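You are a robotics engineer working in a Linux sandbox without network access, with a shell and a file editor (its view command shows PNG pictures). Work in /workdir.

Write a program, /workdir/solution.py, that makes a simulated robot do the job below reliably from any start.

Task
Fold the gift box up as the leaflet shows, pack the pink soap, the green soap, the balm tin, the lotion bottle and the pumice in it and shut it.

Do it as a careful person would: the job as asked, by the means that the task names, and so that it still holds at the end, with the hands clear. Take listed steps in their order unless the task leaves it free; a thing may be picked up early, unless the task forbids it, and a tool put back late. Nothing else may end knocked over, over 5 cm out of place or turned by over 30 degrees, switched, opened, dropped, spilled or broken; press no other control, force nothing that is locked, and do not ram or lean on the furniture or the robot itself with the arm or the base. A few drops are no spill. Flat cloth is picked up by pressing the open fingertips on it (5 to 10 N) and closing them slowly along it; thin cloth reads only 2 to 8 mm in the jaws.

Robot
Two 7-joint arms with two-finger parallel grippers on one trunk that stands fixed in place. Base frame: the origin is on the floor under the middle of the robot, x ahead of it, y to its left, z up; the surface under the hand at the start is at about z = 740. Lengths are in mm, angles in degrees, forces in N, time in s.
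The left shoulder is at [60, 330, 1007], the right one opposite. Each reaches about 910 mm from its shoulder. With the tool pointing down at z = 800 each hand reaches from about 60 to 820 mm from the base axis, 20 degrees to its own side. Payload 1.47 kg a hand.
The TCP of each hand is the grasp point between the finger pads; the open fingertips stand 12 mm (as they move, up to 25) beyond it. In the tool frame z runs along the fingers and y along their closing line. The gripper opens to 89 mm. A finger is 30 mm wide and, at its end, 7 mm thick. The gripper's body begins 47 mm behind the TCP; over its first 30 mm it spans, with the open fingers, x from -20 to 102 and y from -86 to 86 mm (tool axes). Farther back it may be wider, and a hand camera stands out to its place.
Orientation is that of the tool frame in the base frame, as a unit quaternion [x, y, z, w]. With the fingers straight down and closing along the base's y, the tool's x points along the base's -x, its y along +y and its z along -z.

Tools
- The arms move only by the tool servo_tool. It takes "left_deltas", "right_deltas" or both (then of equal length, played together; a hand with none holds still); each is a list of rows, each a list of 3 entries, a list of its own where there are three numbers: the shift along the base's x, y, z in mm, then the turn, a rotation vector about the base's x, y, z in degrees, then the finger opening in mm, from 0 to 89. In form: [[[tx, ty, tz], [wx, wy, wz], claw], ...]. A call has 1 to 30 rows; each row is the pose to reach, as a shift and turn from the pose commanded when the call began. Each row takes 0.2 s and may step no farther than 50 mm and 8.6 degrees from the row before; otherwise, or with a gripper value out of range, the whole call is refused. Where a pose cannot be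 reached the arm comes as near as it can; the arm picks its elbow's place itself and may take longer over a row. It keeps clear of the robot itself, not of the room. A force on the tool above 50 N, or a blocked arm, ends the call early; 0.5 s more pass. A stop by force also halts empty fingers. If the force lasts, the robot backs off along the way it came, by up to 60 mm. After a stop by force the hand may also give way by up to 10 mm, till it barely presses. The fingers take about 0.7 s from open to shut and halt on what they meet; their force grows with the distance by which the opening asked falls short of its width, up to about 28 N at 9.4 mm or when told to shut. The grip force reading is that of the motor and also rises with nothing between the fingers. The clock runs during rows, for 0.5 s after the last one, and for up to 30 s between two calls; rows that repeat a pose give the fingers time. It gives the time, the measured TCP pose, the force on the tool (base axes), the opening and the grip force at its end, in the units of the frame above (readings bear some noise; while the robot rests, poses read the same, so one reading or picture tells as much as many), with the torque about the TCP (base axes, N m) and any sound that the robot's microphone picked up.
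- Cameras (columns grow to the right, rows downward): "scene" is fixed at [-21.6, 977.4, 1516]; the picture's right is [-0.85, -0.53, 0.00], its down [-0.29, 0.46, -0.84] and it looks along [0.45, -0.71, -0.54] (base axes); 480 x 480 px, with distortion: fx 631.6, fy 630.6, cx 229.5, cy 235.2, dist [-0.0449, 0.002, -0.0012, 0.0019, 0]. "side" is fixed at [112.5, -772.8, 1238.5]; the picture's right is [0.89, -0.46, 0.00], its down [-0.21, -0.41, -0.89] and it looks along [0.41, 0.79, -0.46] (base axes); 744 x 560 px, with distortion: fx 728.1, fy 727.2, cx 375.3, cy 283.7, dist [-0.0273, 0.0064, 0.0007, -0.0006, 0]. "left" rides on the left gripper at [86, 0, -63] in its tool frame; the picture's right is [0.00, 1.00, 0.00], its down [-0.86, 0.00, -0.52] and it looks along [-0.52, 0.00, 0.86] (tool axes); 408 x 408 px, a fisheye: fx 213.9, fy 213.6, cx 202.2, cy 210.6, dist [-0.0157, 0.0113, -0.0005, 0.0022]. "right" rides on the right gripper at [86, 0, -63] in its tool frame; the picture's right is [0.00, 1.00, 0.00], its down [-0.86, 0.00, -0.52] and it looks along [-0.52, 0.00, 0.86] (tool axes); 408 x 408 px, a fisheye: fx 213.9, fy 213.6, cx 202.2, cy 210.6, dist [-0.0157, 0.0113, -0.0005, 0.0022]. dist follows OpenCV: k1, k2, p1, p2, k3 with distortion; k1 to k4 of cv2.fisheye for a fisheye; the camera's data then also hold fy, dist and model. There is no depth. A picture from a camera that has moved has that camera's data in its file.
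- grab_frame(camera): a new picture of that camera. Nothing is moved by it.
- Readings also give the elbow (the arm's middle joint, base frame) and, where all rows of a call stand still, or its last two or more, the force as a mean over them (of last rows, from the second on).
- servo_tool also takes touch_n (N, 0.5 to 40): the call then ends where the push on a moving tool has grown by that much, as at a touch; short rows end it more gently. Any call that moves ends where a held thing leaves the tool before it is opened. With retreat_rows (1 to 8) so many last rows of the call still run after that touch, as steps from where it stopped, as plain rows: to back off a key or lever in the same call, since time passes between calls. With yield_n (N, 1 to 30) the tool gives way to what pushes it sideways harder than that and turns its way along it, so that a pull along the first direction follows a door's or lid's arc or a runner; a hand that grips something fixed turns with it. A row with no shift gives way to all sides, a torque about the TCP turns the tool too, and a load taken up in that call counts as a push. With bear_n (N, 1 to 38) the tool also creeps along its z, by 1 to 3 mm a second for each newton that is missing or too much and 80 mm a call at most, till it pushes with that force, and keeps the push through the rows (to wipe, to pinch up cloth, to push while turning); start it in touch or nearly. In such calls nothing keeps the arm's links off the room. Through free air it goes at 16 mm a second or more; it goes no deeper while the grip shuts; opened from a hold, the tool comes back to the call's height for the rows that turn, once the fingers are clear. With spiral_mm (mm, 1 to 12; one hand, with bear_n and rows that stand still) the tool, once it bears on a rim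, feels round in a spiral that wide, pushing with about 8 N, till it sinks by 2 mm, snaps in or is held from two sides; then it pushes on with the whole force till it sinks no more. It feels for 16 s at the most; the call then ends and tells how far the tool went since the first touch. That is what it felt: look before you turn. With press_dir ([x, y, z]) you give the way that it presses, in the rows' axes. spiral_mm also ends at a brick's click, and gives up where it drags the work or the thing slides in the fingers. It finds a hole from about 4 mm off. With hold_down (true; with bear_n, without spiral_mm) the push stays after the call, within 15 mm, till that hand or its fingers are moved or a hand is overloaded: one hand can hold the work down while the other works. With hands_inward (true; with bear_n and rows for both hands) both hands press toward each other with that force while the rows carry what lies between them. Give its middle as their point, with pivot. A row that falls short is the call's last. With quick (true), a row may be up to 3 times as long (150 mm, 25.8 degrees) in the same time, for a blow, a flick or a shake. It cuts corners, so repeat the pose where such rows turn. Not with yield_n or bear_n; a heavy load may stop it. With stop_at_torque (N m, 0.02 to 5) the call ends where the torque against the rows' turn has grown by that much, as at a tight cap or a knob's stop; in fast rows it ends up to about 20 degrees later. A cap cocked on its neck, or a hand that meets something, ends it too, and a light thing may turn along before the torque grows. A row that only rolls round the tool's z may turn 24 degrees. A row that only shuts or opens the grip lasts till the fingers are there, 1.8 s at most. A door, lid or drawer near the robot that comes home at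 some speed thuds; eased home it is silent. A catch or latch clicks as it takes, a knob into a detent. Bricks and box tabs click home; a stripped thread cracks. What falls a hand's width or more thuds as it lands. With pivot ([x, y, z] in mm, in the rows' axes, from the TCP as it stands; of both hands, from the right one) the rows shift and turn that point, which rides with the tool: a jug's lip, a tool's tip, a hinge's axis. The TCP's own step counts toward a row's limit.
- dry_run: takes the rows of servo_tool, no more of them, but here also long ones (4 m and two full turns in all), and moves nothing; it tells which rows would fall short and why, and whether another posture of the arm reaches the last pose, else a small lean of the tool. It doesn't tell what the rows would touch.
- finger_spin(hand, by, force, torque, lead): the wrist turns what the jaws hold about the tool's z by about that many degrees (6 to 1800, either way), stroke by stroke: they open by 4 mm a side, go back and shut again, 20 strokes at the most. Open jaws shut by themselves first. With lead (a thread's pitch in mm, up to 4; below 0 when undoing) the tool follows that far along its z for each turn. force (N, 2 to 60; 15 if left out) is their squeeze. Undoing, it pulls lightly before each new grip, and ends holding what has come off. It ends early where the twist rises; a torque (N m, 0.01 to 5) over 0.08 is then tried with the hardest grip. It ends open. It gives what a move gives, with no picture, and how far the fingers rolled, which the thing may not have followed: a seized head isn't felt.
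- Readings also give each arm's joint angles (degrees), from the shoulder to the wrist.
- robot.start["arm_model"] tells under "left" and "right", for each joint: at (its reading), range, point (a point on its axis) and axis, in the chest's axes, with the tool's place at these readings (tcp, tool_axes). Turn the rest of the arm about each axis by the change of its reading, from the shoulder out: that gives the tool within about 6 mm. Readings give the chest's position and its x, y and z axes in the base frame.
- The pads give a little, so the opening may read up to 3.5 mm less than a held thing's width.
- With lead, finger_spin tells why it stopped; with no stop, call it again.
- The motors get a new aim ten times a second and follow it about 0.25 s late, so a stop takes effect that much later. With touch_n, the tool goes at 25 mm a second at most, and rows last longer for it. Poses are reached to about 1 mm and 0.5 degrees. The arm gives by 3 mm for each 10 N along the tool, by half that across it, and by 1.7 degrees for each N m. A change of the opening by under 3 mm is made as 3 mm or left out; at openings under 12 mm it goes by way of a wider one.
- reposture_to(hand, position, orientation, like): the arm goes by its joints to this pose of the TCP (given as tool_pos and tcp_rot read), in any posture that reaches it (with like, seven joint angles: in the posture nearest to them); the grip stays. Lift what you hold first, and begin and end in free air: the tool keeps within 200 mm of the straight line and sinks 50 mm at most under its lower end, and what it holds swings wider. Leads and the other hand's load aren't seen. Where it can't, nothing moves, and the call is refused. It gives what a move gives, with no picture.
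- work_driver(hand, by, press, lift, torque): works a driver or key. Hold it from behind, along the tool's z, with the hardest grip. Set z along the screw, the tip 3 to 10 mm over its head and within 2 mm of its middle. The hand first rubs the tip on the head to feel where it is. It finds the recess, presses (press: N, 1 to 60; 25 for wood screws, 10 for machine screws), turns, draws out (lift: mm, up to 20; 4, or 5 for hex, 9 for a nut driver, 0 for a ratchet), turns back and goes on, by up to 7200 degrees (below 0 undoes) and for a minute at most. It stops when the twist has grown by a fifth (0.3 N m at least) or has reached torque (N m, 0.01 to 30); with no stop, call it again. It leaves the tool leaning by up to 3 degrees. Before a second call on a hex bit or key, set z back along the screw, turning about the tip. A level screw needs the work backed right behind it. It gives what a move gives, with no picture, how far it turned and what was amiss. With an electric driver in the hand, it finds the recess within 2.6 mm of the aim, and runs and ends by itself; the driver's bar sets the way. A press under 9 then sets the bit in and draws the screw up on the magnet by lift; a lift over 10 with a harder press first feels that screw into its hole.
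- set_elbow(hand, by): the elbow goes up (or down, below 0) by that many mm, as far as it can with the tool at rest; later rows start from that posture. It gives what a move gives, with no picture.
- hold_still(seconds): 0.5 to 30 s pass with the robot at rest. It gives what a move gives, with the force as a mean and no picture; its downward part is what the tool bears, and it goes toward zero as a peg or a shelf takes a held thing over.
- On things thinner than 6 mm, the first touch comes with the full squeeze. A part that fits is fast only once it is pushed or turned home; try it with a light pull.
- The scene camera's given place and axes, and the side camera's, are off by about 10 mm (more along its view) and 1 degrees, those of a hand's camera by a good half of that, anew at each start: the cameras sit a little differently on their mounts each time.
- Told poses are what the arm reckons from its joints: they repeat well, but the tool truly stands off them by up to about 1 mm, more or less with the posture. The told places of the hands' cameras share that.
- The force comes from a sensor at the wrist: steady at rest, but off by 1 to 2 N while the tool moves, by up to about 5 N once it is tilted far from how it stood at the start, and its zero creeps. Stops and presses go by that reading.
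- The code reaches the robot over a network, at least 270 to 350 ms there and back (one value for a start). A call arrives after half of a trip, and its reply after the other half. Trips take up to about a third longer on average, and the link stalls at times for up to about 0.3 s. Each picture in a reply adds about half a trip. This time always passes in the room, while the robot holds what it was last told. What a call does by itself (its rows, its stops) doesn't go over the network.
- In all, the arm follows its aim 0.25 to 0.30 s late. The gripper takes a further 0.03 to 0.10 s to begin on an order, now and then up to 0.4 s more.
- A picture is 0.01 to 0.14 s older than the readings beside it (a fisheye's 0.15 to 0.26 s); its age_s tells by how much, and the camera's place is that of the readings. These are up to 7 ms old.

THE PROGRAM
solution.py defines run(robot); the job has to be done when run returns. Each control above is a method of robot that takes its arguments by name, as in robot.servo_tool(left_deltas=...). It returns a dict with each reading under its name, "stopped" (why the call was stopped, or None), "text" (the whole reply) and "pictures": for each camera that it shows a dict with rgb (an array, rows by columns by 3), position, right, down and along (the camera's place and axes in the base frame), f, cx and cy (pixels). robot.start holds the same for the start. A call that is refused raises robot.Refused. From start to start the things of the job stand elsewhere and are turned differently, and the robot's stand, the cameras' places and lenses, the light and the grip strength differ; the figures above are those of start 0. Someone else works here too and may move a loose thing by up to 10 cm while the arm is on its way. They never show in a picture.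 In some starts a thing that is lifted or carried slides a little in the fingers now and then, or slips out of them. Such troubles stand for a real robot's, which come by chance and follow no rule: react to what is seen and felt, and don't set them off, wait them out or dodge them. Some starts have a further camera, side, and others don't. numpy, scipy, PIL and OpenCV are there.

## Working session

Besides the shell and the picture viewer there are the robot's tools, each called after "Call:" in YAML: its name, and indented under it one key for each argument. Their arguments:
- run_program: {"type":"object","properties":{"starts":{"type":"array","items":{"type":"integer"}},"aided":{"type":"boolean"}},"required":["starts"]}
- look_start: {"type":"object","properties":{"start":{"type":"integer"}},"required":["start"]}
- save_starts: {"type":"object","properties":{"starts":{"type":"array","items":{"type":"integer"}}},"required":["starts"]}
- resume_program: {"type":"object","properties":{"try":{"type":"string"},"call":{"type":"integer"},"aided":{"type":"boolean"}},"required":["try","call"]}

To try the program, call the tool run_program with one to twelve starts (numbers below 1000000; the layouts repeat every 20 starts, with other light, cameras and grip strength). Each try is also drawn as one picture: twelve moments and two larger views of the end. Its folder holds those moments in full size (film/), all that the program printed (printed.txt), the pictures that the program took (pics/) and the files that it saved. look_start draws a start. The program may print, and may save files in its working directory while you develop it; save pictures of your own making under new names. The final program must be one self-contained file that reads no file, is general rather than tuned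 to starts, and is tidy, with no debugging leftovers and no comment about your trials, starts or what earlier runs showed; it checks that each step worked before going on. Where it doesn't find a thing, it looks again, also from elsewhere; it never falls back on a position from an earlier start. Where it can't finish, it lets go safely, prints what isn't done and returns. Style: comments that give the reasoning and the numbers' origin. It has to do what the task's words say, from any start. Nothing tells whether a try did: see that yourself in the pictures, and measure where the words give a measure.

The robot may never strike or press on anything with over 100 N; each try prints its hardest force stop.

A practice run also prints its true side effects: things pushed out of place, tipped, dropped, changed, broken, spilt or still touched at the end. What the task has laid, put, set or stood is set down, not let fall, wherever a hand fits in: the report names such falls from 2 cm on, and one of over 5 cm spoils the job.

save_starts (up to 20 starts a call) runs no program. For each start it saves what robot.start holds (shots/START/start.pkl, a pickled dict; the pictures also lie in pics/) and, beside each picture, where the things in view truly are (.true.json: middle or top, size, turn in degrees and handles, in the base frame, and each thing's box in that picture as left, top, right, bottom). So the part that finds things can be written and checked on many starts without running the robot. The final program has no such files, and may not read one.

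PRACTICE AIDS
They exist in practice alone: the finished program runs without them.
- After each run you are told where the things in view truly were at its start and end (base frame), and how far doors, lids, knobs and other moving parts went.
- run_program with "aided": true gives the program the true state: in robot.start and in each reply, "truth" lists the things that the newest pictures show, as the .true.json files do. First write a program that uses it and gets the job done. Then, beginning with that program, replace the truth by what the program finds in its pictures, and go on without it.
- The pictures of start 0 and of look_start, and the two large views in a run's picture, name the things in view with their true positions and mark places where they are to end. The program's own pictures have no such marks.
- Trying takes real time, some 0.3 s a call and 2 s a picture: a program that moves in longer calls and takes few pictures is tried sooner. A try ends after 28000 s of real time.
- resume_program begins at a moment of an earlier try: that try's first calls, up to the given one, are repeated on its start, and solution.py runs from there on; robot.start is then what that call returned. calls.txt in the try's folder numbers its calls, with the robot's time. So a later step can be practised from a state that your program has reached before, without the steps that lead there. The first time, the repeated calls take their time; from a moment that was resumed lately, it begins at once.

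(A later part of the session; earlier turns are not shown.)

```bash
cd /workdir; cat runs/029_start0/printed.txt | cut -c1-220 | head -70; echo; cat runs/038_start0/printed.txt | cut -c1-200 | head -90
```

```text
[5] pinch right t 300.6 p [491.7  78.8 786.7] err [-0.4  0.6  0.6] F [0.6, -0.3, -0.2] w 2.9 24.7 
     {'inner wall': 99.7, 'front wall': 89.5, 'wall top': 79.3, 'right front ear': 89.6, 'left front ear': 89.6, 'right side': 89.4, 'left side': 88.8, 'right back ear': 70.5, 'left back ear': 79.7} [441.0, 161.0, 742.0]
[6] dragged right t 303.4 p [364.7  73.6 787.6] err [-0.3  0.1  0.5] F [0.6, -0.8, -0.3] w 2.9 24.5 
     {'inner wall': 99.7, 'front wall': 89.5, 'wall top': 79.3, 'right front ear': 89.6, 'left front ear': 89.6, 'right side': 89.6, 'left side': 88.8, 'right back ear': 70.5, 'left back ear': 79.7} [366.0, 170.0, 742.0]
     {'inner wall': 99.7, 'front wall': 89.5, 'wall top': 79.3, 'right front ear': 89.6, 'left front ear': 89.6, 'right side': 89.6, 'left side': 88.8, 'right back ear': 70.5, 'left back ear': 79.6} [366.0, 171.0, 742.0]
[366. 171. 740.] -90.0
dict_keys(['gift box', 'pink soap', 'inside', 'green soap', 'balm tin', 'lotion bottle', 'pumice', 'inner wall', 'front wall', 'wall top', 'right front ear', 'left front ear', 'right side', 'left side', 'right back ear',
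{'name': 'gift box right lid wing', 'centre': [559.0, 59.0, 742.0], 'handles': [[570.0, 45.0, 742.0]], 'moves': 'turns', 'axis': [-1.0, 0.01, 0.0], 'pivot': [557.0, 77.0, 742.0], 'now': 0.0, 'shut_open': [90.0, 0.0]}
{'name': 'gift box left lid wing', 'centre': [561.0, 279.0, 742.0], 'handles': [[572.0, 293.0, 742.0]], 'moves': 'turns', 'axis': [1.0, -0.01, 0.0], 'pivot': [558.0, 261.0, 742.0], 'now': 0.1, 'shut_open': [90.0, 0.0]}
{'name': 'gift box lid', 'centre': [557.0, 169.0, 742.0], 'moves': 'turns', 'axis': [-0.01, -1.0, 0.0], 'pivot': [488.0, 170.0, 742.0], 'now': 0.0, 'shut_open': [90.0, 0.0]}
{'name': 'gift box lid flap', 'centre': [646.0, 168.0, 741.0], 'handles': [[658.0, 168.0, 741.0]], 'moves': 'turns', 'axis': [-0.01, -1.0, 0.0], 'pivot': [626.0, 169.0, 741.0], 'now': 0.0, 'shut_open': [90.0, 0.0]}
    touched {'inner wall': 99.7, 'front wall': 89.5, 'wall top': 79.3, 'right front ear': 89.6, 'left front ear': 89.6, 'right side': 89.6, 'left side': 88.8, 'right back ear': 70.5, 'left back ear': 79.6} [366.0, 171.0,
[16] hold [ 0.9 -0.3 -0.6] left t 325.4 p [557.1 202.8 770.8] err [0. 0. 0.] F [-3.1, -1.0, 29.7] w 0.0 22.5 
     {'inner wall': 99.7, 'front wall': 89.5, 'wall top': 79.3, 'right front ear': 89.6, 'left front ear': 89.6, 'right side': 89.6, 'left side': 88.8, 'right back ear': 70.5, 'left back ear': 79.6} [367.0, 170.0, 742.0]
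['gift box', 'pink soap', 'gift box inside', 'green soap', 'balm tin', 'lotion bottle', 'pumice', 'gift box lid', 'gift box left lid wing', 'gift box lid flap', 'gift box back wall', 'gift box left back ear', 'gift box r
  [20] table  r  47.6 z  0.00 Fn  -0.1 Fz   0.1 Ft  -0.5 ang [0.1, 0.1, -0.1] [367.0, 170.0, 742.0] 332.0
  [21] edge   r  42.9 z  0.20 Fn   8.7 Fz   4.9 Ft  -3.5 ang [0.0, 0.1, -0.1] [367.0, 170.0, 742.0] 333.8
  [22] more   r  42.4 z  0.30 Fn  12.0 Fz   6.1 Ft  -5.2 ang [0.0, 0.1, -0.1] [368.0, 170.0, 742.0] 335.0
  [23] more   r  42.4 z  0.30 Fn  12.7 Fz   6.1 Ft  -4.7 ang [0.0, 0.1, -0.1] [368.0, 170.0, 742.0] 336.1
  [24] more   r  41.8 z  0.30 Fn  13.2 Fz   6.4 Ft  -4.7 ang [0.0, 0.1, -0.1] [368.0, 170.0, 742.0] 337.1
  [25] more   r  41.7 z  0.30 Fn  14.0 Fz   6.2 Ft  -4.1 ang [0.0, 0.1, -0.1] [368.0, 170.0, 742.0] 338.1
  [26] up 3   r  41.7 z  0.30 Fn  12.9 Fz   3.1 Ft  -2.6 ang [0.0, 0.1, -0.1] [368.0, 170.0, 742.0] 339.5
  [27] up 8   r  41.4 z  1.70 Fn  11.2 Fz  -0.3 Ft  -0.9 ang [2.3, 0.1, -0.1] [368.0, 170.0, 742.0] 341.0
  [28] up 13  r  40.9 z  4.91 Fn  11.8 Fz  -1.4 Ft  -0.0 ang [6.7, 0.1, -0.1] [368.0, 170.0, 742.0] 342.4
  [29] up 18  r  40.5 z  8.21 Fn  12.2 Fz  -1.6 Ft   0.8 ang [11.3, 0.1, -0.1] [368.0, 170.0, 742.0] 343.9
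  [30] up 24  r  39.4 z 11.31 Fn  12.5 Fz  -1.6 Ft  -0.3 ang [16.3, 0.1, -0.1] [368.0, 170.0, 742.0] 345.3
  [31] up 32  r  36.1 z 19.51 Fn  12.8 Fz   1.3 Ft  -0.3 ang [28.8, 0.1, -0.1] [368.0, 170.0, 742.0] 346.7
  [32] up 45  r  27.1 z 31.10 Fn  12.4 Fz   7.8 Ft  -3.0 ang [50.0, 0.1, -0.1] [368.0, 170.0, 742.0] 348.2
  [33] over   r -14.9 z 24.50 Fn   4.5 Fz   1.3 Ft  -1.4 ang [127.2, 0.1, -0.1] [368.0, 170.0, 742.0] 350.8
[34] 150 right t 352.4 p [572.2  87.9 781.4] err [ 1.2 -2.   0.6] F [0.1, -4.4, 1.8] w 0.0 21.8 
     {'inner wall': 99.7, 'front wall': 89.5, 'wall top': 79.3, 'right front ear': 89.6, 'left front ear': 89.6, 'right side': 89.5, 'left side': 88.7, 'right back ear': 70.5, 'left back ear': 79.6, 'right lid wing': 148
[35] 160 right t 353.9 p [572.5  90.8 777.7] err [ 1.5 -1.5  1.5] F [-0.3, -3.5, 1.7] w 0.0 22.6 
     {'inner wall': 99.7, 'front wall': 89.5, 'wall top': 79.3, 'right front ear': 89.6, 'left front ear': 89.6, 'right side': 89.5, 'left side': 88.7, 'right back ear': 70.5, 'left back ear': 79.6, 'right lid wing': 157
[36] 170 right t 355.3 p [572.7  93.5 772.9] err [ 1.7 -0.3  1.6] F [1.4, -1.9, 2.4] w 0.0 21.4 
     {'inner wall': 99.7, 'front wall': 89.5, 'wall top': 79.3, 'right front ear': 89.6, 'left front ear': 89.6, 'right side': 89.5, 'left side': 88.7, 'right back ear': 70.5, 'left back ear': 79.6, 'right lid wing': 167
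    let go {'inner wall': 99.7, 'front wall': 89.5, 'wall top': 79.3, 'right front ear': 89.6, 'left front ear': 89.6, 'right side': 89.5, 'left side': 88.7, 'right back ear': 70.5, 'left back ear': 79.6, 'right lid wing

    touched rs=89.6 rfe=89.6 rbe=70.4 wt=79.3 iw=99.7 fw=89.5 ls=88.8 lbe=79.6 lfe=89.6 [366.0, 171.0, 742.0] -90.0 0
[8] hold [ 0.8  0.7 -1.4] right t 332.0 p [539.6 146.8 769.5] err [0. 0. 0.] F [0.1, -2.7, 31.0] w 0.0 21.9 
     rs=89.6 rfe=89.6 rbe=69.4 wt=79.3 iw=99.7 fw=89.5 ls=88.8 lbe=79.6 lfe=89.6 [366.0, 171.0, 742.0] -90.0 0
  [12] table  r  46.7 z  0.80 Fn   0.1 Fz   0.0 Ft   0.0 ang [0.1, 0.1, -0.1] [366.0, 171.0, 742.0] 340.6
  [13] edge   r  40.1 z  2.20 Fn   7.8 Fz   0.0 Ft  -1.1 ang [1.9, 0.1, -0.1] [366.0, 171.0, 742.0] 342.4
  [14] more   r  39.8 z  3.90 Fn  11.6 Fz   0.0 Ft  -1.2 ang [4.4, 0.1, -0.1] [366.0, 171.0, 742.0] 343.6
  [15] up 4   r  39.5 z  6.10 Fn  11.9 Fz  -1.2 Ft  -1.4 ang [7.7, 0.1, -0.1] [366.0, 171.0, 742.0] 345.0
  [16] up 10  r  38.9 z  9.80 Fn  11.8 Fz  -1.7 Ft  -1.4 ang [12.7, 0.1, -0.1] [366.0, 171.0, 742.0] 346.5
  [17] up 18  r  37.2 z 15.50 Fn  11.2 Fz  -0.6 Ft   0.0 ang [21.2, 0.1, -0.1] [366.0, 171.0, 742.0] 347.9
  [18] up 30  r  32.9 z 23.80 Fn  10.2 Fz   1.5 Ft   0.1 ang [34.7, 0.1, -0.1] [366.0, 171.0, 742.0] 349.3
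  [19] up 45  r  24.7 z 33.50 Fn   7.7 Fz   3.4 Ft   0.2 ang [52.7, 0.1, -0.1] [366.0, 171.0, 742.0] 350.8
  [20] over   r -27.2 z  8.70 Fn   0.3 Fz   3.2 Ft  -0.3 ang [168.9, 0.1, -0.1] [366.0, 171.0, 742.0] 354.4
   gap left [ 2.  2.  3.  4.  6.  8. 10. 13. 15. 18. 21. 23. 26. 28. 30. 32.]
  [22] let go r  21.9 z 20.40 Fn   0.3 Fz   0.2 Ft  -0.1 ang [99.8, 0.1, -0.1] [366.0, 171.0, 742.0] 364.3
     rs=89.5 rfe=89.6 rbe=69.4 wt=79.3 iw=99.7 fw=89.5 ls=88.7 lbe=79.6 lfe=89.6 lf=99.8 [366.0, 171.0, 742.0] -90.0 0
  [24] table  r  46.3 z  1.10 Fn  -0.1 Fz   0.1 Ft   0.1 ang [0.3, 0.1, -0.1] [366.0, 171.0, 742.0] 371.1
  [25] edge   r  39.6 z  0.60 Fn   6.2 Fz   1.7 Ft   0.7 ang [0.2, 0.1, -0.1] [366.0, 171.0, 742.0] 372.9
  [26] more   r  39.6 z  0.70 Fn   8.7 Fz   2.0 Ft   1.0 ang [0.2, 0.1, -0.1] [366.0, 171.0, 742.0] 374.2
  [27] more   r  39.5 z  0.70 Fn  11.1 Fz   2.3 Ft   1.6 ang [0.2, 0.1, -0.1] [366.0, 171.0, 742.0] 375.2
  [28] up 4   r  39.3 z  1.70 Fn  11.1 Fz  -0.5 Ft   0.0 ang [1.7, 0.1, -0.1] [366.0, 171.0, 742.0] 376.6
  [29] up 10  r  38.9 z  5.50 Fn  10.6 Fz  -1.3 Ft  -0.3 ang [7.1, 0.1, -0.1] [366.0, 171.0, 742.0] 378.1
  [30] up 18  r  38.1 z 11.00 Fn  11.6 Fz  -2.2 Ft  -1.3 ang [14.8, 0.1, -0.1] [366.0, 171.0, 742.0] 379.5
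  [31] up 30  r  35.4 z 18.60 Fn  12.2 Fz   0.5 Ft   1.0 ang [26.6, 0.1, -0.1] [366.0, 171.0, 742.0] 380.9
  [32] up 45  r  28.2 z 29.60 Fn  10.3 Fz   4.0 Ft   2.0 ang [45.7, 0.1, -0.1] [366.0, 171.0, 742.0] 382.4
  [33] over   r   2.7 z 28.90 Fn   2.6 Fz  -0.4 Ft  -0.9 ang [87.4, 0.1, -0.1] [366.0, 171.0, 742.0] 384.2
     rs=89.5 rfe=89.6 rbe=69.4 wt=79.3 iw=99.7 fw=89.5 ls=88.7 lbe=79.6 lfe=89.6 llw=43.6 lf=99.8 [366.0, 171.0, 742.0] -90.0 0
    touched rs=89.5 rfe=89.6 rbe=69.4 wt=79.2 iw=99.8 fw=89.5 ls=88.7 lbe=79.6 lfe=89.6 llw=43.5 lf=99.8 [362.0, 167.0, 741.0] -91.0 0
[40] hold [-0.1  0.2 -0.5] right t 404.6 p [350.9 115.3 770.5] err [0. 0. 0.] F [-1.0, -2.1, 20.0] w 0.0 21.9 
     rs=89.5 rfe=89.6 rbe=69.4 wt=79.2 iw=99.8 fw=89.5 ls=88.7 lbe=79.6 lfe=89.6 llw=43.5 lf=99.8 [362.0, 167.0, 741.0] -91.0 0
  [42] ear tip [-70.3  45.4  13.5] F [ 0.9  0.5 -0.6] bw=0.1 l=0.0 lf=99.8 llw=43.5 rlw=0.5 lbe=161.9 rbe=69.4 ls=88.7 rs=89.5 [362.0, 167.0, 741.0] 0
  [44] let go tip [-74.2 101.2  13.5] F [ 0.4  0.  -0.2] bw=0.1 l=0.0 lf=99.8 llw=43.5 rlw=0.5 lbe=92.8 rbe=69.4 ls=88.7 rs=89.4 [362.0, 167.0, 741.0] 0
    touched rs=89.4 rfe=89.6 rbe=69.4 wt=79.1 iw=99.9 fw=89.5 ls=88.7 lbe=92.8 lfe=89.6 llw=43.5 lf=99.7 [362.0, 166.0, 742.0] -91.0 0
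[50] hold [ 0.7  0.  -0.9] left t 431.6 p [553.4 195.2 770.7] err [0. 0. 0.] F [-2.8, -1.3, 29.4] w 0.0 22.1 
     rs=89.4 rfe=89.6 rbe=69.4 wt=79.1 iw=99.9 fw=89.5 ls=88.7 lbe=92.8 lfe=89.6 llw=43.5 lf=99.7 [363.0, 166.0, 742.0] -91.0 0
  [53] table  r  45.9 z  0.10 Fn  -0.2 Fz   0.3 Ft   0.2 ang [0.5, 0.1, -0.1] [363.0, 166.0, 742.0] 436.6
  [54] edge   r  40.4 z  0.00 Fn   7.7 Fz   5.0 Ft  -3.1 ang [0.4, 0.1, -0.1] [363.0, 166.0, 742.0] 438.5
  [55] more   r  40.4 z  0.10 Fn  10.7 Fz   6.3 Ft  -4.5 ang [0.4, 0.1, -0.1] [363.0, 166.0, 742.0] 439.7
  [56] more   r  40.2 z  0.20 Fn  13.1 Fz   7.1 Ft  -4.6 ang [0.4, 0.1, -0.1] [363.0, 166.0, 742.0] 440.7
  [57] up 4   r  40.0 z  0.30 Fn  10.4 Fz   1.6 Ft  -1.3 ang [0.5, 0.1, -0.1] [363.0, 166.0, 742.0] 442.2
  [58] up 10  r  39.8 z  2.60 Fn  10.0 Fz  -0.6 Ft   0.3 ang [3.7, 0.1, -0.1] [363.0, 166.0, 742.0] 443.6
  [59] up 18  r  39.0 z  7.20 Fn  10.6 Fz  -1.3 Ft  -0.0 ang [10.4, 0.1, -0.1] [363.0, 166.0, 742.0] 445.0
  [60] up 30  r  36.1 z 15.70 Fn  12.4 Fz   0.0 Ft  -0.5 ang [23.1, 0.1, -0.1] [363.0, 166.0, 742.0] 446.5
  [61] up 45  r  28.4 z 27.30 Fn  11.7 Fz   5.1 Ft  -1.3 ang [43.5, 0.1, -0.1] [364.0, 166.0, 742.0] 447.9
  [62] over   r   4.5 z 28.80 Fn   3.2 Fz   0.7 Ft   1.6 ang [83.3, 0.1, -0.1] [364.0, 166.0, 742.0] 449.8
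     rs=89.4 rfe=89.6 rbe=69.4 wt=79.1 iw=99.9 fw=89.5 ls=88.7 lbe=92.8 lfe=89.6 rlw=41.1 llw=43.5 lf=99.7 [364.0, 166.0, 742.0] -91.0 0
    touched rs=89.4 rfe=89.6 rbe=69.3 wt=79.1 iw=99.9 fw=89.5 ls=88.7 lbe=92.8 lfe=89.6 rlw=41.0 llw=43.5 lf=99.7 [362.0, 166.0, 741.0] -91.0 0
[69] hold [-9.3  3.6 -8.6] left t 467.4 p [331.8 210.2 768.9] err [0. 0. 0.] F [0.0, -0.2, 0.7] w 0.0 22.9 
     rs=89.4 rfe=89.6 rbe=69.3 wt=79.1 iw=99.9 fw=89.5 ls=89.3 lbe=92.7 lfe=89.6 rlw=41.0 llw=43.5 lf=99.7 [355.0, 167.0, 741.0] -90.0 0
!! stopped in row 2 (left hand): the force on the tool passed its limit at 53 N (the readings are from after the stop); the commanded pose is now the measured one []
  [72] ear tip [68.6 46.  13.1] F [-0.2  0.6 -1. ] bw=0.0 l=0.1 lf=99.7 llw=43.5 rlw=41.0 lbe=92.7 rbe=158.4 ls=90.1 rs=89.4 [356.0, 166.0, 741.0] 0
  [74] let go tip [ 74.2 101.5  13.6] F [ 0.7  0.7 -0.3] bw=0.0 l=0.1 lf=99.7 llw=43.5 rlw=41.0 lbe=92.7 rbe=90.1 ls=90.1 rs=89.4 [356.0, 166.0, 741.0] 0
  [76] over wing tip [ 99.5 184.3  15.2] F [1.1 0.5 0.1] bw=0.0 l=-0.0 lf=99.7 llw=43.5 rlw=41.0 lbe=92.7 rbe=90.1 ls=90.1 rs=89.4 [356.0, 166.0, 741.0] 0
  [78] pinched tip [ 85.  184.   24.4] F [-1.8 -2.5 10.9] bw=0.0 l=0.0 lf=99.7 llw=43.5 rlw=87.7 lbe=92.5 rbe=90.1 ls=90.1 rs=89.4 [360.0, 172.0, 742.0] 0
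  [79] 35 tip [ 92.7 156.7  76.6] F [ 0.6  3.1 -2. ] bw=0.0 l=11.2 lf=99.7 llw=43.5 rlw=88.8 lbe=92.5 rbe=89.9 ls=90.1 rs=89.4 [363.0, 169.0, 745.0] 3
  [80] 65 tip [ 92.2 107.5 107.3] F [ 2.   3.9 -3.2] bw=0.0 l=6.0 lf=99.7 llw=43.5 rlw=88.9 lbe=92.5 rbe=89.9 ls=90.1 rs=89.4 [362.0, 169.0, 744.0] 2
  [81] 80 tip [ 92.2  78.2 111.9] F [ 2.1  3.4 -2.4] bw=0.0 l=4.6 lf=99.7 llw=43.5 rlw=88.5 lbe=92.5 rbe=89.9 ls=90.1 rs=89.4 [361.0, 169.0, 744.0] 2
  [82] 89 tip [ 92.6  60.6 111.8] F [ 2.7  4.  -2.8] bw=0.0 l=4.6 lf=99.7 llw=43.5 rlw=88.3 lbe=92.5 rbe=89.9 ls=90.1 rs=89.3 [361.0, 169.0, 745.0] 3
  [84] back tip [ 91.  140.2  90.2] F [-0.3  0.2 -2. ] bw=0.0 l=0.8 lf=99.7 llw=43.5 rlw=88.4 lbe=92.5 rbe=89.9 ls=90.0 rs=89.3 [364.0, 170.0, 742.0] 0
  [85] open tip [ 99.1 139.2  92.4] F [ 0.5  1.4 -1.1] bw=0.0 l=0.8 lf=99.7 llw=43.5 rlw=51.2 lbe=92.5 rbe=89.9 ls=90.0 rs=89.3 [364.0, 171.0, 741.0] 0
  [86] out tip [ 99.7  97.1 148.4] F [ 0.9  1.7 -1.3] bw=39.0 l=0.8 lf=99.7 llw=43.5 rlw=51.2 lbe=92.5 rbe=89.9 ls=90.0 rs=89.3 [363.0, 171.0, 741.0] 0
[93] grip lotion bottle right t 533.6 p [ 521.9 -242.3  774.9] err [-0.1 -0.3  0.1] F [0.2, -1.0, -0.6] w 32.0 25.6 
   weight [0.5 0.2 0.7] [522.0, -242.0, 860.0]
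  [95] over tip [-36.   32.9  18.7] F [ 0.6  0.5 -0.4]  [363.0, 171.0, 741.0] 0
  [96] down tip [-36.5  33.4   4.7] F [0.5 0.3 0. ]  [363.0, 171.0, 741.0] 0
[96]  right t 541.6 p [396.4 207.5 768.8] err [0. 0. 0.] F [0.3, -0.5, 0.0] w 32.0 25.5 stopped in row 6 (right hand): the force
  [97] open tip [-36.5  33.4   4.8] F [ 0.5  0.4 -0.3]  [363.0, 171.0, 741.0] 0
    lotion bottle [-37.  34.  13.] -90.0 0 [363.0, 171.0, 741.0] -90.0
[100] grip balm tin right t 551.7 p [ 578.8 -372.   774.6] err [-0.2  1.   1.9] F [-0.2, -1.0, 0.4] w 43.2 22.1 
   weight [-0.2  0.3 -1.1] [579.0, -373.0, 858.0]
  [102] over tip [44.8 34.8 19. ] F [ 0.9  0.1 -0.8]  [363.0, 171.0, 741.0] 0
  [103] down tip [44.6 35.1  4.3] F [0.3 0.6 0.5]  [363.0, 171.0, 741.0] 0
[103]  right t 559.9 p [398.2 126.4 768.5] err [0. 0. 0.] F [0.6, -0.3, 0.5] w 43.2 21.8 stopped in row 6 (right hand): the force
  [104] open tip [44.7 35.1  5.1] F [0.5 0.5 0.1]  [363.0, 171.0, 741.0] 0
    balm tin [45. 37. 12.] 0.0 0 [363.0, 171.0, 741.0] -90.0
[107] grip pink soap right t 568.6 p [ 478.  -308.8  773.6] err [ 0.   0.2 -0.4] F [0.2, -0.9, -0.5] w 38.1 25.6 
   weight [-0.1  0.3 -0.9] [477.0, -309.0, 859.0]
  [109] over tip [-54.2 -24.1  17.8] F [ 0.7  0.4 -1. ]  [363.0, 171.0, 741.0] 0
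  [110] down tip [-54.2 -24.2   3.2] F [0.7 0.6 0. ]  [363.0, 171.0, 741.0] 0
[110]  right t 577.0 p [338.8 225.2 767.5] err [0. 0. 0.] F [0.6, -0.7, 0.0] w 38.1 24.8 stopped in row 6 (right hand): the force
  [111] open tip [-54.2 -24.2   3.7] F [ 1.   0.5 -0.2]  [363.0, 172.0, 741.0] 0
    pink soap [-55. -24.  13.] -1.0 0 [363.0, 172.0, 741.0] -90.0
[114] grip green soap right t 586.2 p [ 622.6 -299.5  774.1] err [0.6 0.5 0.1] F [0.6, -0.6, -0.1] w 38.1 25.1 
   weight [-0.1  0.  -1.3] [621.0, -300.0, 857.0]
  [116] over tip [ 53.7 -23.9  17.2] F [ 0.4  0.4 -0.1]  [363.0, 172.0, 741.0] 0
  [117] down tip [ 53.4 -23.7   3.9] F [0.8 0.1 0.1]  [363.0, 172.0, 741.0] 0
[117]  right t 594.1 p [339.3 117.6 768.2] err [0. 0. 0.] F [0.1, -0.8, 0.1] w 38.1 25.7 stopped in row 6 (right hand): the force
  [118] open tip [ 53.4 -23.7   4.3] F [ 0.6  0.2 -0.4]  [363.0, 172.0, 741.0] 0
    green soap [ 53. -24.  13.] 0.0 0 [363.0, 172.0, 741.0] -90.0
[121] grip pumice right t 602.7 p [ 565.9 -175.7  774.1] err [-0.1  0.3  0.1] F [0.2, -0.9, -0.3] w 38.1 24.5 
   weight [ 0.4  0.1 -0.6] [566.0, -176.0, 860.0]
```

```bash
cd /workdir; grep -l "slid" runs/*/printed.txt; grep -B4 -A3 "slid" runs/*/printed.txt | cut -c1-260 | head -50
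```

```text
runs/008_start0/printed.txt
runs/008_start0/printed.txt-[4] touch left t 11.2 p [493.4 159.  758.7] err [0. 0. 0.] F [-0.1, -0.1, 1.0] w 80.0 0.4 stopped in row 6 (left hand): the force 
runs/008_start0/printed.txt-[5] press left t 12.3 p [493.5 158.6 758.3] err [ 0.1 -0.4  2.6] F [-1.6, -0.3, 5.9] w 80.8 2.4 
runs/008_start0/printed.txt:[6] slid left t 14.9 p [471.3 208.7 758.2] err [ 1.3 -1.3  2.5] F [1.3, -2.2, 5.2] w 80.8 3.0 
runs/008_start0/printed.txt-     {} [434.0, 158.0, 741.0] -58.0 0
runs/008_start0/printed.txt-[10] hold left t 25.0 p [407.  200.6 770.8] err [0. 0. 0.] F [-7.0, 1.5, 19.6] w 0.0 21.9 
runs/008_start0/printed.txt-[13] table 0.2 right t 31.0 p [522.4  16.5 763.8] err [0. 0. 0.] F [0.7, -0.5, 0.3] w 0.0 23.2 stopped in row 6 (right hand): the force
```

```bash
cd /workdir; for r in 020 021 022 023 024 025 026 027 028; do echo "== $r"; cut -c1-200 runs/${r}_start0/printed.txt | tail -12; done | head -130
```

```text
== 020
  [10] up 32  r  40.8 z 24.10 Fn  12.5 Fz   1.7 Ft   1.4 ang 28.9 [437.0, 159.0, 741.0] 148.1
  [11] up 45  r  34.1 z 33.80 Fn  13.9 Fz   6.8 Ft   1.5 ang 43.3 [438.0, 159.0, 741.0] 149.5
  [12] over   r -20.7 z 28.80 Fn   4.0 Fz   1.4 Ft  -0.8 ang 128.0 [438.0, 159.0, 741.0] 152.3
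  [14] let go r  24.9 z 24.70 Fn  -0.0 Fz   0.0 Ft   0.1 ang 76.0 [438.0, 159.0, 741.0] 166.2
     {'right side': 77.8, 'right back ear': 70.7, 'right front ear': 70.7, 'left side': 76.0} [438.0, 159.0, 741.0] -58.0 0
[16] ear left t 173.2 p [362.8 194.4 777.6] err [1.4 0.2 0. ] F [-0.4, -1.1, -0.1] w 0.0 22.3 
     {'right side': 77.8, 'right back ear': 70.7, 'right front ear': 70.7, 'left side': 71.9, 'left front ear': 157.2} [438.0, 159.0, 741.0] -58.0 0
    let go {'right side': 77.8, 'right back ear': 70.7, 'right front ear': 70.7, 'left side': 71.6, 'left front ear': 81.5} [438.0, 159.0, 741.0] -58.0 0
[19] ear left t 182.7 p [441.1 243.3 776.9] err [ 1.1 -0.  -0.7] F [0.4, -0.6, 0.1] w 0.0 22.1 
     {'right side': 77.8, 'right back ear': 70.7, 'right front ear': 70.7, 'left side': 73.3, 'left back ear': 154.6, 'left front ear': 81.5} [438.0, 159.0, 741.0] -58.0 0
    let go {'right side': 77.8, 'right back ear': 70.7, 'right front ear': 70.7, 'left side': 72.5, 'left back ear': 79.9, 'left front ear': 81.5} [438.0, 159.0, 741.0] -58.0 0
     {'right side': 77.8, 'right back ear': 70.7, 'right front ear': 70.6, 'left side': 72.5, 'left back ear': 79.8, 'left front ear': 81.4} [436.0, 157.0, 742.0] -58.0 0
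== 021
  [31] over   r   1.9 z 84.40 Fn   1.8 Fz  -0.2 Ft   0.6 ang 82.4 [438.0, 158.0, 741.0] 250.8
     {'right side': 72.6, 'right front ear': 86.9, 'right back ear': 70.6, 'left front ear': 86.9, 'front wall': 82.4, 'left side': 72.5, 'left back ear': 79.8, 'wall top': 10.2, 'inner wall': 5.3} [4
  [34] up tip [ -0.1 -91.3  84.4] F [ 1.4 -1.5 -0.6] {'front wall': 82.4, 'wall top': 10.1, 'inner wall': 5.3, 'left side': 72.5, 'right side': 72.6, 'left front ear': 86.9, 'right front ear': 86.9} [
  [35] 10 tip [ -0.6 -84.5  85.9] F [ 1.1 -1.1  0.2] {'front wall': 86.9, 'wall top': 9.9, 'inner wall': 5.1, 'left side': 72.5, 'right side': 72.6, 'left front ear': 88.5, 'right front ear': 88.5} [4
  [36] 20 tip [ -0.7 -78.1  85.3] F [ 1.5 -1.6  1.2] {'front wall': 91.5, 'wall top': 9.8, 'inner wall': 5.1, 'left side': 72.5, 'right side': 72.6, 'left front ear': 93.7, 'right front ear': 93.7} [4
  [37] 30 tip [ -0.7 -72.3  82.3] F [-0.1 -1.7  2. ] {'front wall': 94.7, 'wall top': 12.0, 'inner wall': 6.3, 'left side': 72.5, 'right side': 72.6, 'left front ear': 105.1, 'right front ear': 105.3}
  [38] 40 tip [ -0.3 -66.2  79.7] F [ 1.  -2.4  3.8] {'front wall': 96.2, 'wall top': 16.2, 'inner wall': 9.6, 'left side': 72.5, 'right side': 72.2, 'left front ear': 112.0, 'right front ear': 111.6}
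  [39] 50 tip [ -0.5 -60.8  76.9] F [ 0.8 -1.8  5.8] {'front wall': 98.2, 'wall top': 20.2, 'inner wall': 12.0, 'left side': 72.5, 'right side': 70.5, 'left front ear': 120.1, 'right front ear': 119.6
  [40] 60 tip [ -0.7 -56.3  71.8] F [ 0.7 -0.8  6.4] {'front wall': 99.5, 'wall top': 28.8, 'inner wall': 12.2, 'left side': 72.5, 'right side': 68.4, 'left front ear': 123.5, 'right front ear': 122.5
  [41] 70 tip [ -0.7 -52.6  67.3] F [ 0.5 -0.2  7. ] {'front wall': 100.0, 'wall top': 37.9, 'inner wall': 12.2, 'left side': 72.5, 'right side': 67.0, 'left front ear': 123.3, 'right front ear': 122.
  [42] 80 tip [ -0.6 -49.4  62.8] F [0.8 0.8 9.1] {'front wall': 100.9, 'wall top': 45.5, 'inner wall': 12.2, 'left side': 72.5, 'right side': 68.5, 'left front ear': 129.9, 'right front ear': 129.7} 
  [43] 90 tip [ -0.8 -47.5  59.2] F [ 2.1 -0.2 13.6] {'front wall': 101.7, 'wall top': 50.8, 'inner wall': 12.2, 'left side': 72.5, 'right side': 70.9, 'left front ear': 136.3, 'right front ear': 136.
== 022
   ~ 44 ['stops so far: 1, the hardest at 65 N']
  [44] more   r  38.1 z 34.20 Fn   0.0 Fz   0.1 Ft  -0.1 ang [-0.0, 6.5, 44.3] [441.0, 159.0, 741.0] 277.8
   ~ 45 ['stops so far: 1, the hardest at 65 N']
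  [45] more   r  33.6 z 34.00 Fn  -0.2 Fz   0.2 Ft  -0.3 ang [-0.0, 6.5, 44.3] [441.0, 159.0, 741.0] 279.3
   ~ 46 ['stops so far: 1, the hardest at 65 N']
  [46] more   r  30.3 z 34.20 Fn   0.2 Fz  -0.1 Ft  -0.5 ang [-0.0, 6.5, 44.3] [441.0, 159.0, 741.0] 280.7
   ~ 47 ['stops so far: 1, the hardest at 65 N']
  [47] up 3   r  30.2 z 36.40 Fn  -0.2 Fz   0.0 Ft  -0.1 ang [-0.0, 6.5, 44.3] [441.0, 159.0, 741.0] 282.1
   ~ 48 ['stops so far: 1, the hardest at 65 N']
   ~ 49 ['stops so far: 1, the hardest at 65 N']
  [49] over   r   2.2 z 37.30 Fn  -0.5 Fz  -0.2 Ft  -0.4 ang [-0.0, 6.6, 44.3] [441.0, 159.0, 741.0] 286.1
  [49] up tip [ -1.  -91.6  37.3] F [ 0.7  0.6 -0.3] w 0.0 front wall=-0.0 wall top=6.6 inner wall=44.3 left side=72.5 right side=77.7 left front ear=81.3 right front ear=70.7 [441.0, 159.0, 741.0] []
== 023
  [3] table  r  63.8 z  0.40 Fn   0.6 Fz   0.2 Ft   0.4 ang [0.3, 13.8, 66.1] [440.0, 159.0, 741.0] 239.6
  [4] edge   r  56.6 z  0.30 Fn  11.8 Fz   7.6 Ft   2.5 ang [0.3, 16.2, 75.5] [440.0, 159.0, 741.0] 241.4
  [5] more   r  56.5 z  0.40 Fn  15.9 Fz   9.9 Ft   3.5 ang [0.3, 16.7, 75.5] [440.0, 159.0, 741.0] 242.4
  [6] up 3   r  56.2 z  0.50 Fn  10.9 Fz   1.7 Ft   1.2 ang [0.3, 16.8, 75.5] [440.0, 159.0, 741.0] 243.9
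  [7] up 8   r  55.8 z  4.30 Fn  11.4 Fz   0.1 Ft  -0.2 ang [4.2, 16.8, 71.7] [440.0, 159.0, 741.0] 245.3
  [8] up 13  r  54.9 z  9.50 Fn  11.4 Fz   0.1 Ft  -0.5 ang [9.5, 16.8, 68.2] [440.0, 159.0, 741.0] 246.7
  [9] up 18  r  53.2 z 14.30 Fn  11.4 Fz  -0.1 Ft   0.2 ang [14.6, 16.8, 68.2] [440.0, 159.0, 741.0] 248.1
  [10] up 24  r  50.7 z 19.80 Fn  11.5 Fz   1.5 Ft  -0.0 ang [20.8, 17.0, 67.5] [440.0, 159.0, 741.0] 249.6
  [11] up 32  r  46.3 z 28.00 Fn  13.2 Fz   4.4 Ft   1.3 ang [30.5, 17.0, 63.2] [441.0, 159.0, 741.0] 251.0
  [12] up 45  r  35.2 z 40.00 Fn   6.6 Fz   3.1 Ft   0.2 ang [48.6, 16.5, 58.1] [441.0, 160.0, 741.0] 252.4
  [13] over   r   2.2 z 34.60 Fn   2.3 Fz  -1.3 Ft  -0.7 ang [88.6, 11.0, 53.5] [441.0, 160.0, 741.0] 254.7
  [13] up tip [  0.2 -91.6  34.6] F [ 0.1 -2.7 -1.1] w 0.0 front wall=88.6 wall top=11.0 inner wall=53.5 left side=72.5 right side=72.8 left front ear=95.3 right front ear=94.9 [441.0, 160.0, 741.0] [
== 024
  [3] (-75, 64) tip [ -0.3 -74.   65.1] F [ 0.8 -1.6  1.7] w 0.0 front wall=87.9 wall top=13.3 inner wall=54.8 right side=74.8 left front ear=94.5 right front ear=92.7 [441.0, 159.0, 741.0] []
  [4] (-55, 71) tip [  0.  -53.5  72.6] F [0.8 0.1 1.7] w 0.0 front wall=81.5 wall top=14.4 inner wall=64.3 right side=75.3 left front ear=88.4 right front ear=87.0 [441.0, 159.0, 741.0] []
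  [5] (-52, 63) tip [  0.1 -48.4  68.2] F [1.9 0.7 6.5] w 0.0 front wall=85.4 wall top=13.4 inner wall=67.5 right side=75.5 left front ear=94.1 right front ear=91.6 [440.0, 159.0, 741.0] []
  [6] (-50, 57) tip [ -0.1 -45.4  64.5] F [1.9 1.3 7.9] w 0.0 front wall=87.7 wall top=12.5 inner wall=70.7 right side=76.1 left front ear=97.7 right front ear=94.9 [440.0, 159.0, 741.0] []
  [7] (-36, 56) tip [ -0.9 -35.   58.2] F [ 0.7 -1.5  3.4] w 0.0 front wall=92.7 wall top=14.7 inner wall=71.8 right side=78.2 left front ear=105.5 right front ear=102.6 [440.0, 159.0, 741.0] []
  [8] (-22, 55) tip [  0.2 -20.8  56.9] F [ 0.8 -1.   1.7] w 0.0 front wall=90.9 wall top=16.3 inner wall=74.1 right side=78.7 left front ear=102.1 right front ear=92.8 [440.0, 159.0, 741.0] []
  [9] (-23, 46) tip [  0.3 -20.5  54.5] F [ 2.6 -2.7 10.6] w 0.0 front wall=91.2 wall top=16.4 inner wall=77.0 right side=79.0 left front ear=102.5 right front ear=93.1 [440.0, 159.0, 741.0] []
  [10] (-25, 37) tip [  0.1 -20.5  51.5] F [ 4.7 -3.2 19.2] w 0.0 front wall=91.2 wall top=17.3 inner wall=80.2 right side=79.6 left front ear=102.6 right front ear=93.3 [440.0, 159.0, 741.0] []
  [14] (-30, 29) tip [ -0.1 -23.7  39.8] F [ 1.9  2.3 12.1] w 0.0 front wall=90.6 wall top=18.9 inner wall=98.6 right side=81.7 left front ear=91.7 right front ear=91.6 [440.0, 159.0, 741.0] []
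  [15] (-37, 23) tip [ -0.1 -27.8  34.7] F [ 0.8  6.8 11.8] w 0.0 front wall=88.9 wall top=23.8 inner wall=104.1 right side=82.9 left front ear=89.4 right front ear=89.4 [440.0, 159.0, 741.0] []
  [16] (-44, 18) tip [ -0.2 -31.6  29.7] F [-0.6 12.8 10.6] w 0.0 front wall=89.0 wall top=28.3 inner wall=109.0 right side=84.1 left front ear=89.4 right front ear=89.4 [440.0, 159.0, 741.0] []
  [17] (-50, 15) tip [  0.5 -37.6  26.9] F [-0.7 12.6  9.8] w 0.0 front wall=89.2 wall top=33.0 inner wall=113.2 right side=85.2 left front ear=89.4 right front ear=89.4 [439.0, 158.0, 741.0] []
== 025
  [2] (-54, 11) tip [  0.3 -46.6  17.3] F [-0.2  7.   5.4] w 0.0 front wall=90.2 wall top=48.8 inner wall=121.0 right side=87.2 left front ear=89.7 right front ear=89.7 [439.0, 158.0, 741.0] []
  [3] (-58, 9) tip [  0.5 -50.5  14.7] F [0.9 6.6 4.1] w 0.0 front wall=90.6 wall top=54.2 inner wall=122.4 right side=87.6 left front ear=90.0 right front ear=90.0 [439.0, 158.0, 741.0] []
  [4] (-62, 8) tip [  0.6 -52.1  13.9] F [-0.5 12.8  2.4] w 0.0 front wall=90.6 wall top=57.1 inner wall=121.5 right side=87.7 left front ear=90.0 right front ear=90.0 [438.0, 158.0, 741.0] []
  [5] (-66, 8) tip [  1.2 -54.5  13.8] F [-0.6 15.5  1.6] w 0.0 front wall=90.6 wall top=57.8 inner wall=120.9 right side=87.8 left front ear=89.9 right front ear=89.9 [437.0, 156.0, 741.0] []
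  [6] (-70, 8) tip [  1.9 -57.2  13.9] F [-0.6 19.1 -0.4] w 0.0 front wall=90.6 wall top=58.0 inner wall=120.8 right side=87.8 left front ear=89.9 right front ear=89.9 [434.0, 155.0, 741.0] []
  [10] off tip [  0.2 -38.5  16.4] F [0.8 0.9 1.6] w 0.0 front wall=88.2 wall top=46.6 inner wall=104.8 left side=87.3 right side=87.9 left front ear=89.4 right front ear=89.4 [434.0, 154.0, 741.0] []
== 026
  [2] (-20, 25) tip [ -0.6 -21.   24.1] F [0.9 0.1 0. ] w 0.0 front wall=51.9 wall top=31.5 inner wall=72.1 left side=87.3 right side=81.4 left front ear=82.8 right front ear=80.7 [434.0, 154.0, 741.0
  [3] (-20, 70) tip [ -0.8 -20.6  69.9] F [ 1.1 -0.1  0. ] w 0.0 front wall=51.3 wall top=31.5 inner wall=71.3 left side=87.3 right side=80.3 left front ear=81.5 right front ear=79.7 [434.0, 154.0, 74
  [4] (-72, 70) tip [  0.1 -72.4  69.7] F [0.9 0.3 0.2] w 0.0 front wall=51.3 wall top=31.5 inner wall=71.3 left side=87.3 right side=80.3 left front ear=81.5 right front ear=79.7 [434.0, 154.0, 741.0
  [5] (-72, 58) tip [  0.1 -68.5  63.5] F [1.7 0.7 9.1] w 0.0 front wall=53.5 wall top=31.6 inner wall=75.2 left side=87.3 right side=79.6 left front ear=86.3 right front ear=79.9 [434.0, 154.0, 741.0
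  [6] bear 10 tip [  0.  -68.   62.9] F [1.7 1.1 9.8] w 0.0 front wall=53.7 wall top=31.6 inner wall=75.9 left side=87.3 right side=79.9 left front ear=87.1 right front ear=80.4 [434.0, 154.0, 741.0] 
[]
  [7] bear 20 tip [  0.  -64.3  60.5] F [ 3.6  3.7 18.6] w 0.0 front wall=57.0 wall top=31.4 inner wall=77.6 left side=87.3 right side=80.6 left front ear=92.6 right front ear=85.3 [434.0, 154.0, 741.
[]
  [8] bear 30 tip [ -0.2 -64.6  50.4] F [ 6.2 -0.7 28.1] w 0.0 front wall=55.1 wall top=32.3 inner wall=90.3 left side=87.3 right side=90.3 left front ear=96.1 right front ear=89.6 [434.0, 155.0, 741.
[]
  [12] (-72, 70) tip [ -0.3 -79.6  52.5] F [1.5 0.7 1.7] w 0.0 front wall=52.7 wall top=32.3 inner wall=89.3 left side=87.3 right side=89.4 left front ear=88.8 right front ear=86.9 [434.0, 155.0, 741.
== 027
  [6] touch tip [-50.1 -27.   77.9] F [-0.6 -0.6  0.5] w 0.0 front wall=51.3 wall top=30.9 inner wall=71.2 left side=76.4 right side=80.3 left front ear=81.5 right front ear=79.7 [404.0, 149.0, 741.0]
  [7] {'bear_n': 12, 'press_dir': [0 tip [-47.5 -23.7  74.1] F [-1.6 -0.5 11.4] w 0.0 front wall=51.3 wall top=30.9 inner wall=71.2 left side=76.4 right side=80.3 left front ear=81.5 right front ear=7
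[]
  [7] worker tip [ -8.4 -58.    3.5] F [ 0.5  2.7 -0.2] w 0.0 front wall=51.3 wall top=30.9 inner wall=71.2 left side=76.4 right side=80.3 left front ear=81.5 right front ear=79.7 [404.0, 149.0, 741.0
  [8] {'bear_n': 20, 'press_dir': [0 tip [-50.3 -27.5  47.4] F [-2.6 -0.5  1.1] w 0.0 front wall=51.2 wall top=30.9 inner wall=71.2 left side=76.4 right side=80.3 left front ear=81.5 right front ear=7
[]
  [8] worker tip [ -7.7 -57.8   3.9] F [3.1 0.2 0.4] w 0.0 front wall=51.2 wall top=30.9 inner wall=71.2 left side=76.4 right side=80.3 left front ear=81.5 right front ear=79.7 [404.0, 149.0, 741.0] [
  [9] {'bear_n': 30, 'press_dir': [0 tip [-49.3 -27.2   6.3] F [-5.9 -7.  21.6] w 0.0 front wall=51.1 wall top=30.9 inner wall=70.9 left side=71.2 right side=80.3 left front ear=81.5 right front ear=7
[]
  [9] worker tip [ -8.5 -58.    4.2] F [0.5 0.3 0. ] w 0.0 front wall=51.1 wall top=30.9 inner wall=70.9 left side=71.2 right side=80.3 left front ear=81.5 right front ear=79.6 [405.0, 148.0, 741.0] [
  [13] presser off tip [ -7.8 -57.4   4.5] F [3.4 0.6 1.2] w 0.0 front wall=51.1 wall top=30.9 inner wall=70.9 left side=71.2 right side=80.3 left front ear=81.5 right front ear=79.6 [405.0, 148.0, 74
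  [14] off tip [ -7.2 -43.1  11. ] F [  8.3 -16.7  -3.4] w 0.0 front wall=51.1 wall top=30.9 inner wall=70.9 left side=71.2 right side=80.3 left front ear=81.5 right front ear=79.6 [405.0, 148.0, 741.
== 028
  [10] {'bear_n': 12, 'press_dir': [0 tip [-92.2 -63.9  55.2] F [-6.9 -3.9 11.2] w 0.0 front wall=90.5 wall top=58.9 inner wall=119.3 left side=89.3 right side=89.5 left front ear=90.0 right front ear
[]
  [10] worker tip [ 25.6 -52.5   3.1] F [ 4.   1.4 18.9] w 0.0 front wall=90.5 wall top=58.9 inner wall=119.3 left side=89.3 right side=89.5 left front ear=90.0 right front ear=90.0 [439.0, 159.0, 741
  [11] {'bear_n': 20, 'press_dir': [0 tip [-92.2 -63.1  54.1] F [-9.7 -4.1 19. ] w 0.0 front wall=90.5 wall top=68.6 inner wall=110.1 left side=89.1 right side=89.4 left front ear=90.1 right front ear
[]
  [11] worker tip [ 25.6 -52.3   3. ] F [ 3.4  0.8 20.2] w 0.0 front wall=90.5 wall top=68.6 inner wall=110.1 left side=89.1 right side=89.4 left front ear=90.1 right front ear=90.1 [439.0, 159.0, 741
   ~ 12 ['heard: click, click']
  [12] {'bear_n': 30, 'press_dir': [0 tip [-92.2 -62.3  52.6] F [-12.6  -7.1  29.7] w 0.0 front wall=90.6 wall top=79.9 inner wall=100.0 left side=88.8 right side=88.8 left front ear=90.1 right front 
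['heard: click, click']
  [12] worker tip [ 25.8 -52.2   2.8] F [ 3.5  1.5 19.6] w 0.0 front wall=90.6 wall top=79.9 inner wall=100.0 left side=88.8 right side=88.8 left front ear=90.1 right front ear=90.1 [439.0, 159.0, 741
  [16] presser off tip [ 25.9 -52.2   2.8] F [ 3.7  1.1 19.7] w 0.0 front wall=89.5 wall top=79.4 inner wall=99.6 left side=88.8 right side=88.8 left front ear=89.6 right front ear=89.6 [440.0, 159.0,
  [18] off tip [ 25.4 -34.3   3.4] F [ 1.3  0.1 -0.3] w 0.0 front wall=89.5 wall top=79.4 inner wall=99.6 left side=88.8 right side=88.8 left front ear=89.6 right front ear=89.6 [441.0, 160.0, 741.0] 
```

```bash
cd /workdir; ls runs/021_start0 runs/021_start0/pics runs/023_start0/pics; head -30 runs/021_start0/printed.txt | cut -c1-200; head -c 1500 runs/021_start0/calls.txt; ls runs/021_start0/*.py
```

```text
runs/021_start0:
calls.txt
film
film.png
pics
printed.txt
solution.py

runs/021_start0/pics:
083_side.json
083_side.png
084_side.json
084_side.png
092_right.json
092_right.png
120_side.json
120_side.png
121_scene.json
121_scene.png
122_right.json
122_right.png
133_side.json
133_side.png
134_scene.json
134_scene.png
135_right.json
135_right.png

runs/023_start0/pics:
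113_right.json
113_right.png
128_side.json
128_side.png
129_scene.json
129_scene.png
130_right.json
130_right.png
    touched {'right side': 77.8, 'right front ear': 70.6, 'right back ear': 70.7, 'left front ear': 81.4, 'left side': 72.5, 'left back ear': 79.8} [436.0, 157.0, 741.0] -58.0 0
[4] hold [ 0.1  0.  -0.7] left t 199.2 p [486.9 188.  770.8] err [0. 0. 0.] F [-2.9, -1.0, 28.1] w 0.0 22.0 
     {'right side': 77.8, 'right front ear': 70.6, 'right back ear': 70.7, 'left front ear': 81.4, 'left side': 72.5, 'left back ear': 79.8} [436.0, 157.0, 741.0] -58.0 0
['gift box', 'pink soap', 'inside', 'green soap', 'balm tin', 'lotion bottle', 'pumice', 'right side', 'right front ear', 'right back ear', 'left front ear', 'front wall', 'left side', 'left back ear'
  [9] table  r 108.5 z  0.50 Fn   0.2 Fz   0.2 Ft   0.3 ang 0.0 [437.0, 157.0, 741.0] 213.0
  [10] edge   r 101.5 z  0.50 Fn   8.2 Fz   7.2 Ft   1.8 ang -0.0 [437.0, 157.0, 741.0] 214.8
  [11] more   r 101.5 z  0.60 Fn  11.8 Fz   9.1 Ft   2.5 ang -0.0 [437.0, 157.0, 741.0] 216.0
  [12] up 2   r 101.2 z  1.30 Fn   8.0 Fz   0.0 Ft   0.2 ang 0.3 [437.0, 157.0, 741.0] 217.4
  [13] up 5   r 100.7 z  6.20 Fn   8.1 Fz   0.3 Ft   0.4 ang 2.5 [437.0, 157.0, 741.0] 218.9
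  [14] up 10  r  99.3 z 15.10 Fn   9.2 Fz   1.1 Ft  -0.4 ang 4.8 [437.0, 157.0, 741.0] 220.3
  [15] up 15  r  97.1 z 23.70 Fn   9.5 Fz   1.5 Ft   0.4 ang 6.9 [438.0, 158.0, 741.0] 221.7
  [16] up 22  r  92.7 z 36.00 Fn   7.6 Fz   1.5 Ft  -0.6 ang 11.2 [438.0, 158.0, 741.0] 223.2
  [17] up 32  r  82.9 z 52.70 Fn   6.2 Fz   1.7 Ft   1.0 ang 18.2 [438.0, 158.0, 741.0] 224.6
  [18] up 45  r  63.9 z 71.60 Fn  -0.1 Fz   0.0 Ft   0.1 ang 2.3 [438.0, 158.0, 741.0] 226.0
  [21] edge   r  99.7 z  0.30 Fn   5.2 Fz   5.2 Ft   0.6 ang 2.3 [438.0, 158.0, 741.0] 235.5
  [22] more   r  99.7 z  0.30 Fn  10.8 Fz   8.4 Ft   2.3 ang 2.3 [438.0, 158.0, 741.0] 236.8
  [23] more   r  99.6 z  0.40 Fn  12.5 Fz   9.4 Ft   2.7 ang 2.3 [438.0, 158.0, 741.0] 237.8
  [24] up 2   r  99.4 z  1.30 Fn   8.9 Fz   0.6 Ft   0.6 ang 2.7 [438.0, 158.0, 741.0] 239.2
  [25] up 5   r  98.8 z  6.60 Fn   8.2 Fz   0.9 Ft   0.7 ang 4.3 [438.0, 158.0, 741.0] 240.6
  [26] up 10  r  97.2 z 15.60 Fn   9.1 Fz   1.5 Ft   1.0 ang 6.5 [438.0, 158.0, 741.0] 242.1
  [27] up 15  r  94.6 z 24.80 Fn   8.5 Fz   2.1 Ft  -0.6 ang 9.4 [438.0, 158.0, 741.0] 243.5
  [28] up 22  r  89.5 z 37.00 Fn   6.6 Fz   1.7 Ft  -0.5 ang 14.1 [438.0, 158.0, 741.0] 244.9
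  [29] up 32  r  79.2 z 53.20 Fn   5.4 Fz   1.8 Ft  -0.9 ang 22.7 [438.0, 158.0, 741.0] 246.3
  [30] up 45  r  62.3 z 71.70 Fn   3.9 Fz   1.9 Ft  -0.4 ang 37.0 [438.0, 158.0, 741.0] 247.8
  [31] over   r   1.9 z 84.40 Fn   1.8 Fz  -0.2 Ft   0.6 ang 82.4 [438.0, 158.0, 741.0] 250.8
     {'right side': 72.6, 'right front ear': 86.9, 'right back ear': 70.6, 'left front ear': 86.9, 'front wall': 82.4, 'left side': 72.5, 'left back ear': 79.8, 'wall top': 10.2, 'inner wall': 5.3} [4
  [34] up tip [ -0.1 -91.3  84.4] F [ 1.4 -1.5 -0.6] {'front wall': 82.4, 'wall top': 10.1, 'inner wall': 5.3, 'left side': 72.5, 'right side': 72.6, 'left front ear': 86.9, 'right front ear': 86.9} [
  [35] 10 tip [ -0.6 -84.5  85.9] F [ 1.1 -1.1  0.2] {'front wall': 86.9, 'wall top': 9.9, 'inner wall': 5.1, 'left side': 72.5, 'right side': 72.6, 'left front ear': 88.5, 'right front ear': 88.5} [4
  [36] 20 tip [ -0.7 -78.1  85.3] F [ 1.5 -1.6  1.2] {'front wall': 91.5, 'wall top': 9.8, 'inner wall': 5.1, 'left side': 72.5, 'right side': 72.6, 'left front ear': 93.7, 'right front ear': 93.7} [4
  [37] 30 tip [ -0.7 -72.3  82.3] F [-0.1 -1.7  2. ] {'front wall': 94.7, 'wall top': 12.0, 'inner wall': 6.3, 'left side': 72.5, 'right side': 72.6, 'left front ear': 105.1, 'right front ear': 105.3}
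1 2.5 s reposture_to
2 6.7 s reposture_to
3 9.2 s servo_tool
4 11.2 s servo_tool
5 12.3 s servo_tool
6 14.9 s servo_tool
7 16.1 s servo_tool
8 21.7 s servo_tool
9 23.3 s servo_tool
10 25.0 s servo_tool
11 25.3 s grab_frame
12 28.9 s servo_tool
13 31.0 s servo_tool
14 33.6 s servo_tool
15 38.1 s servo_tool
16 38.4 s grab_frame
17 43.8 s servo_tool
18 47.0 s servo_tool
19 50.1 s servo_tool
20 53.3 s servo_tool
21 56.3 s servo_tool
22 87.1 s hold_still
23 90.4 s servo_tool
24 101.2 s hold_still
25 103.4 s servo_tool
26 107.4 s servo_tool
27 109.9 s servo_tool
28 112.7 s servo_tool
29 116.9 s servo_tool
30 119.4 s servo_tool
31 121.8 s servo_tool
32 123.4 s servo_tool
33 125.4 s servo_tool
34 125.7 s grab_frame
35 128.7 s servo_tool
36 130.5 s servo_tool
37 133.0 s servo_tool
38 133.2 s grab_frame
39 135.5 s servo_tool
40 137.4 s servo_tool
41 139.4 s servo_tool
42 140.9 s servo_tool
43 142.3 s servo_tool
44 143.8 s servo_tool
45 145.2 s servo_tool
46 146.6 s servo_tool
47 148.1 s servo_tool
48 149.5 s servo_tool
49 152.3 s servo_tool
50 163.2 s hold_still
51 166.2 s servo_tool
52 169.2 s servo_tool
53 173.2 s servo_tool
54 175.7 s servo_tool
55 178.6 s servo_tool
56 182.7 s servo_tool
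57 185.1 s servo_tool
58 187.6 s servo_tool
59 189.1 s servo_tool
60 189.4 s grab_frame
61 189.9 s grab_frame
62 195.1 s servo_tool
63 196.7 s servo_tool
64 199.2 s servo_tool
65 204.4 s servo_tool
66 208.2 s servo_tool
67 208.5 s grab_frame
68 210.9 s servo_tool
69 213.0 s servo_tool
70 214.8 s seruns/021_start0/solution.py
```

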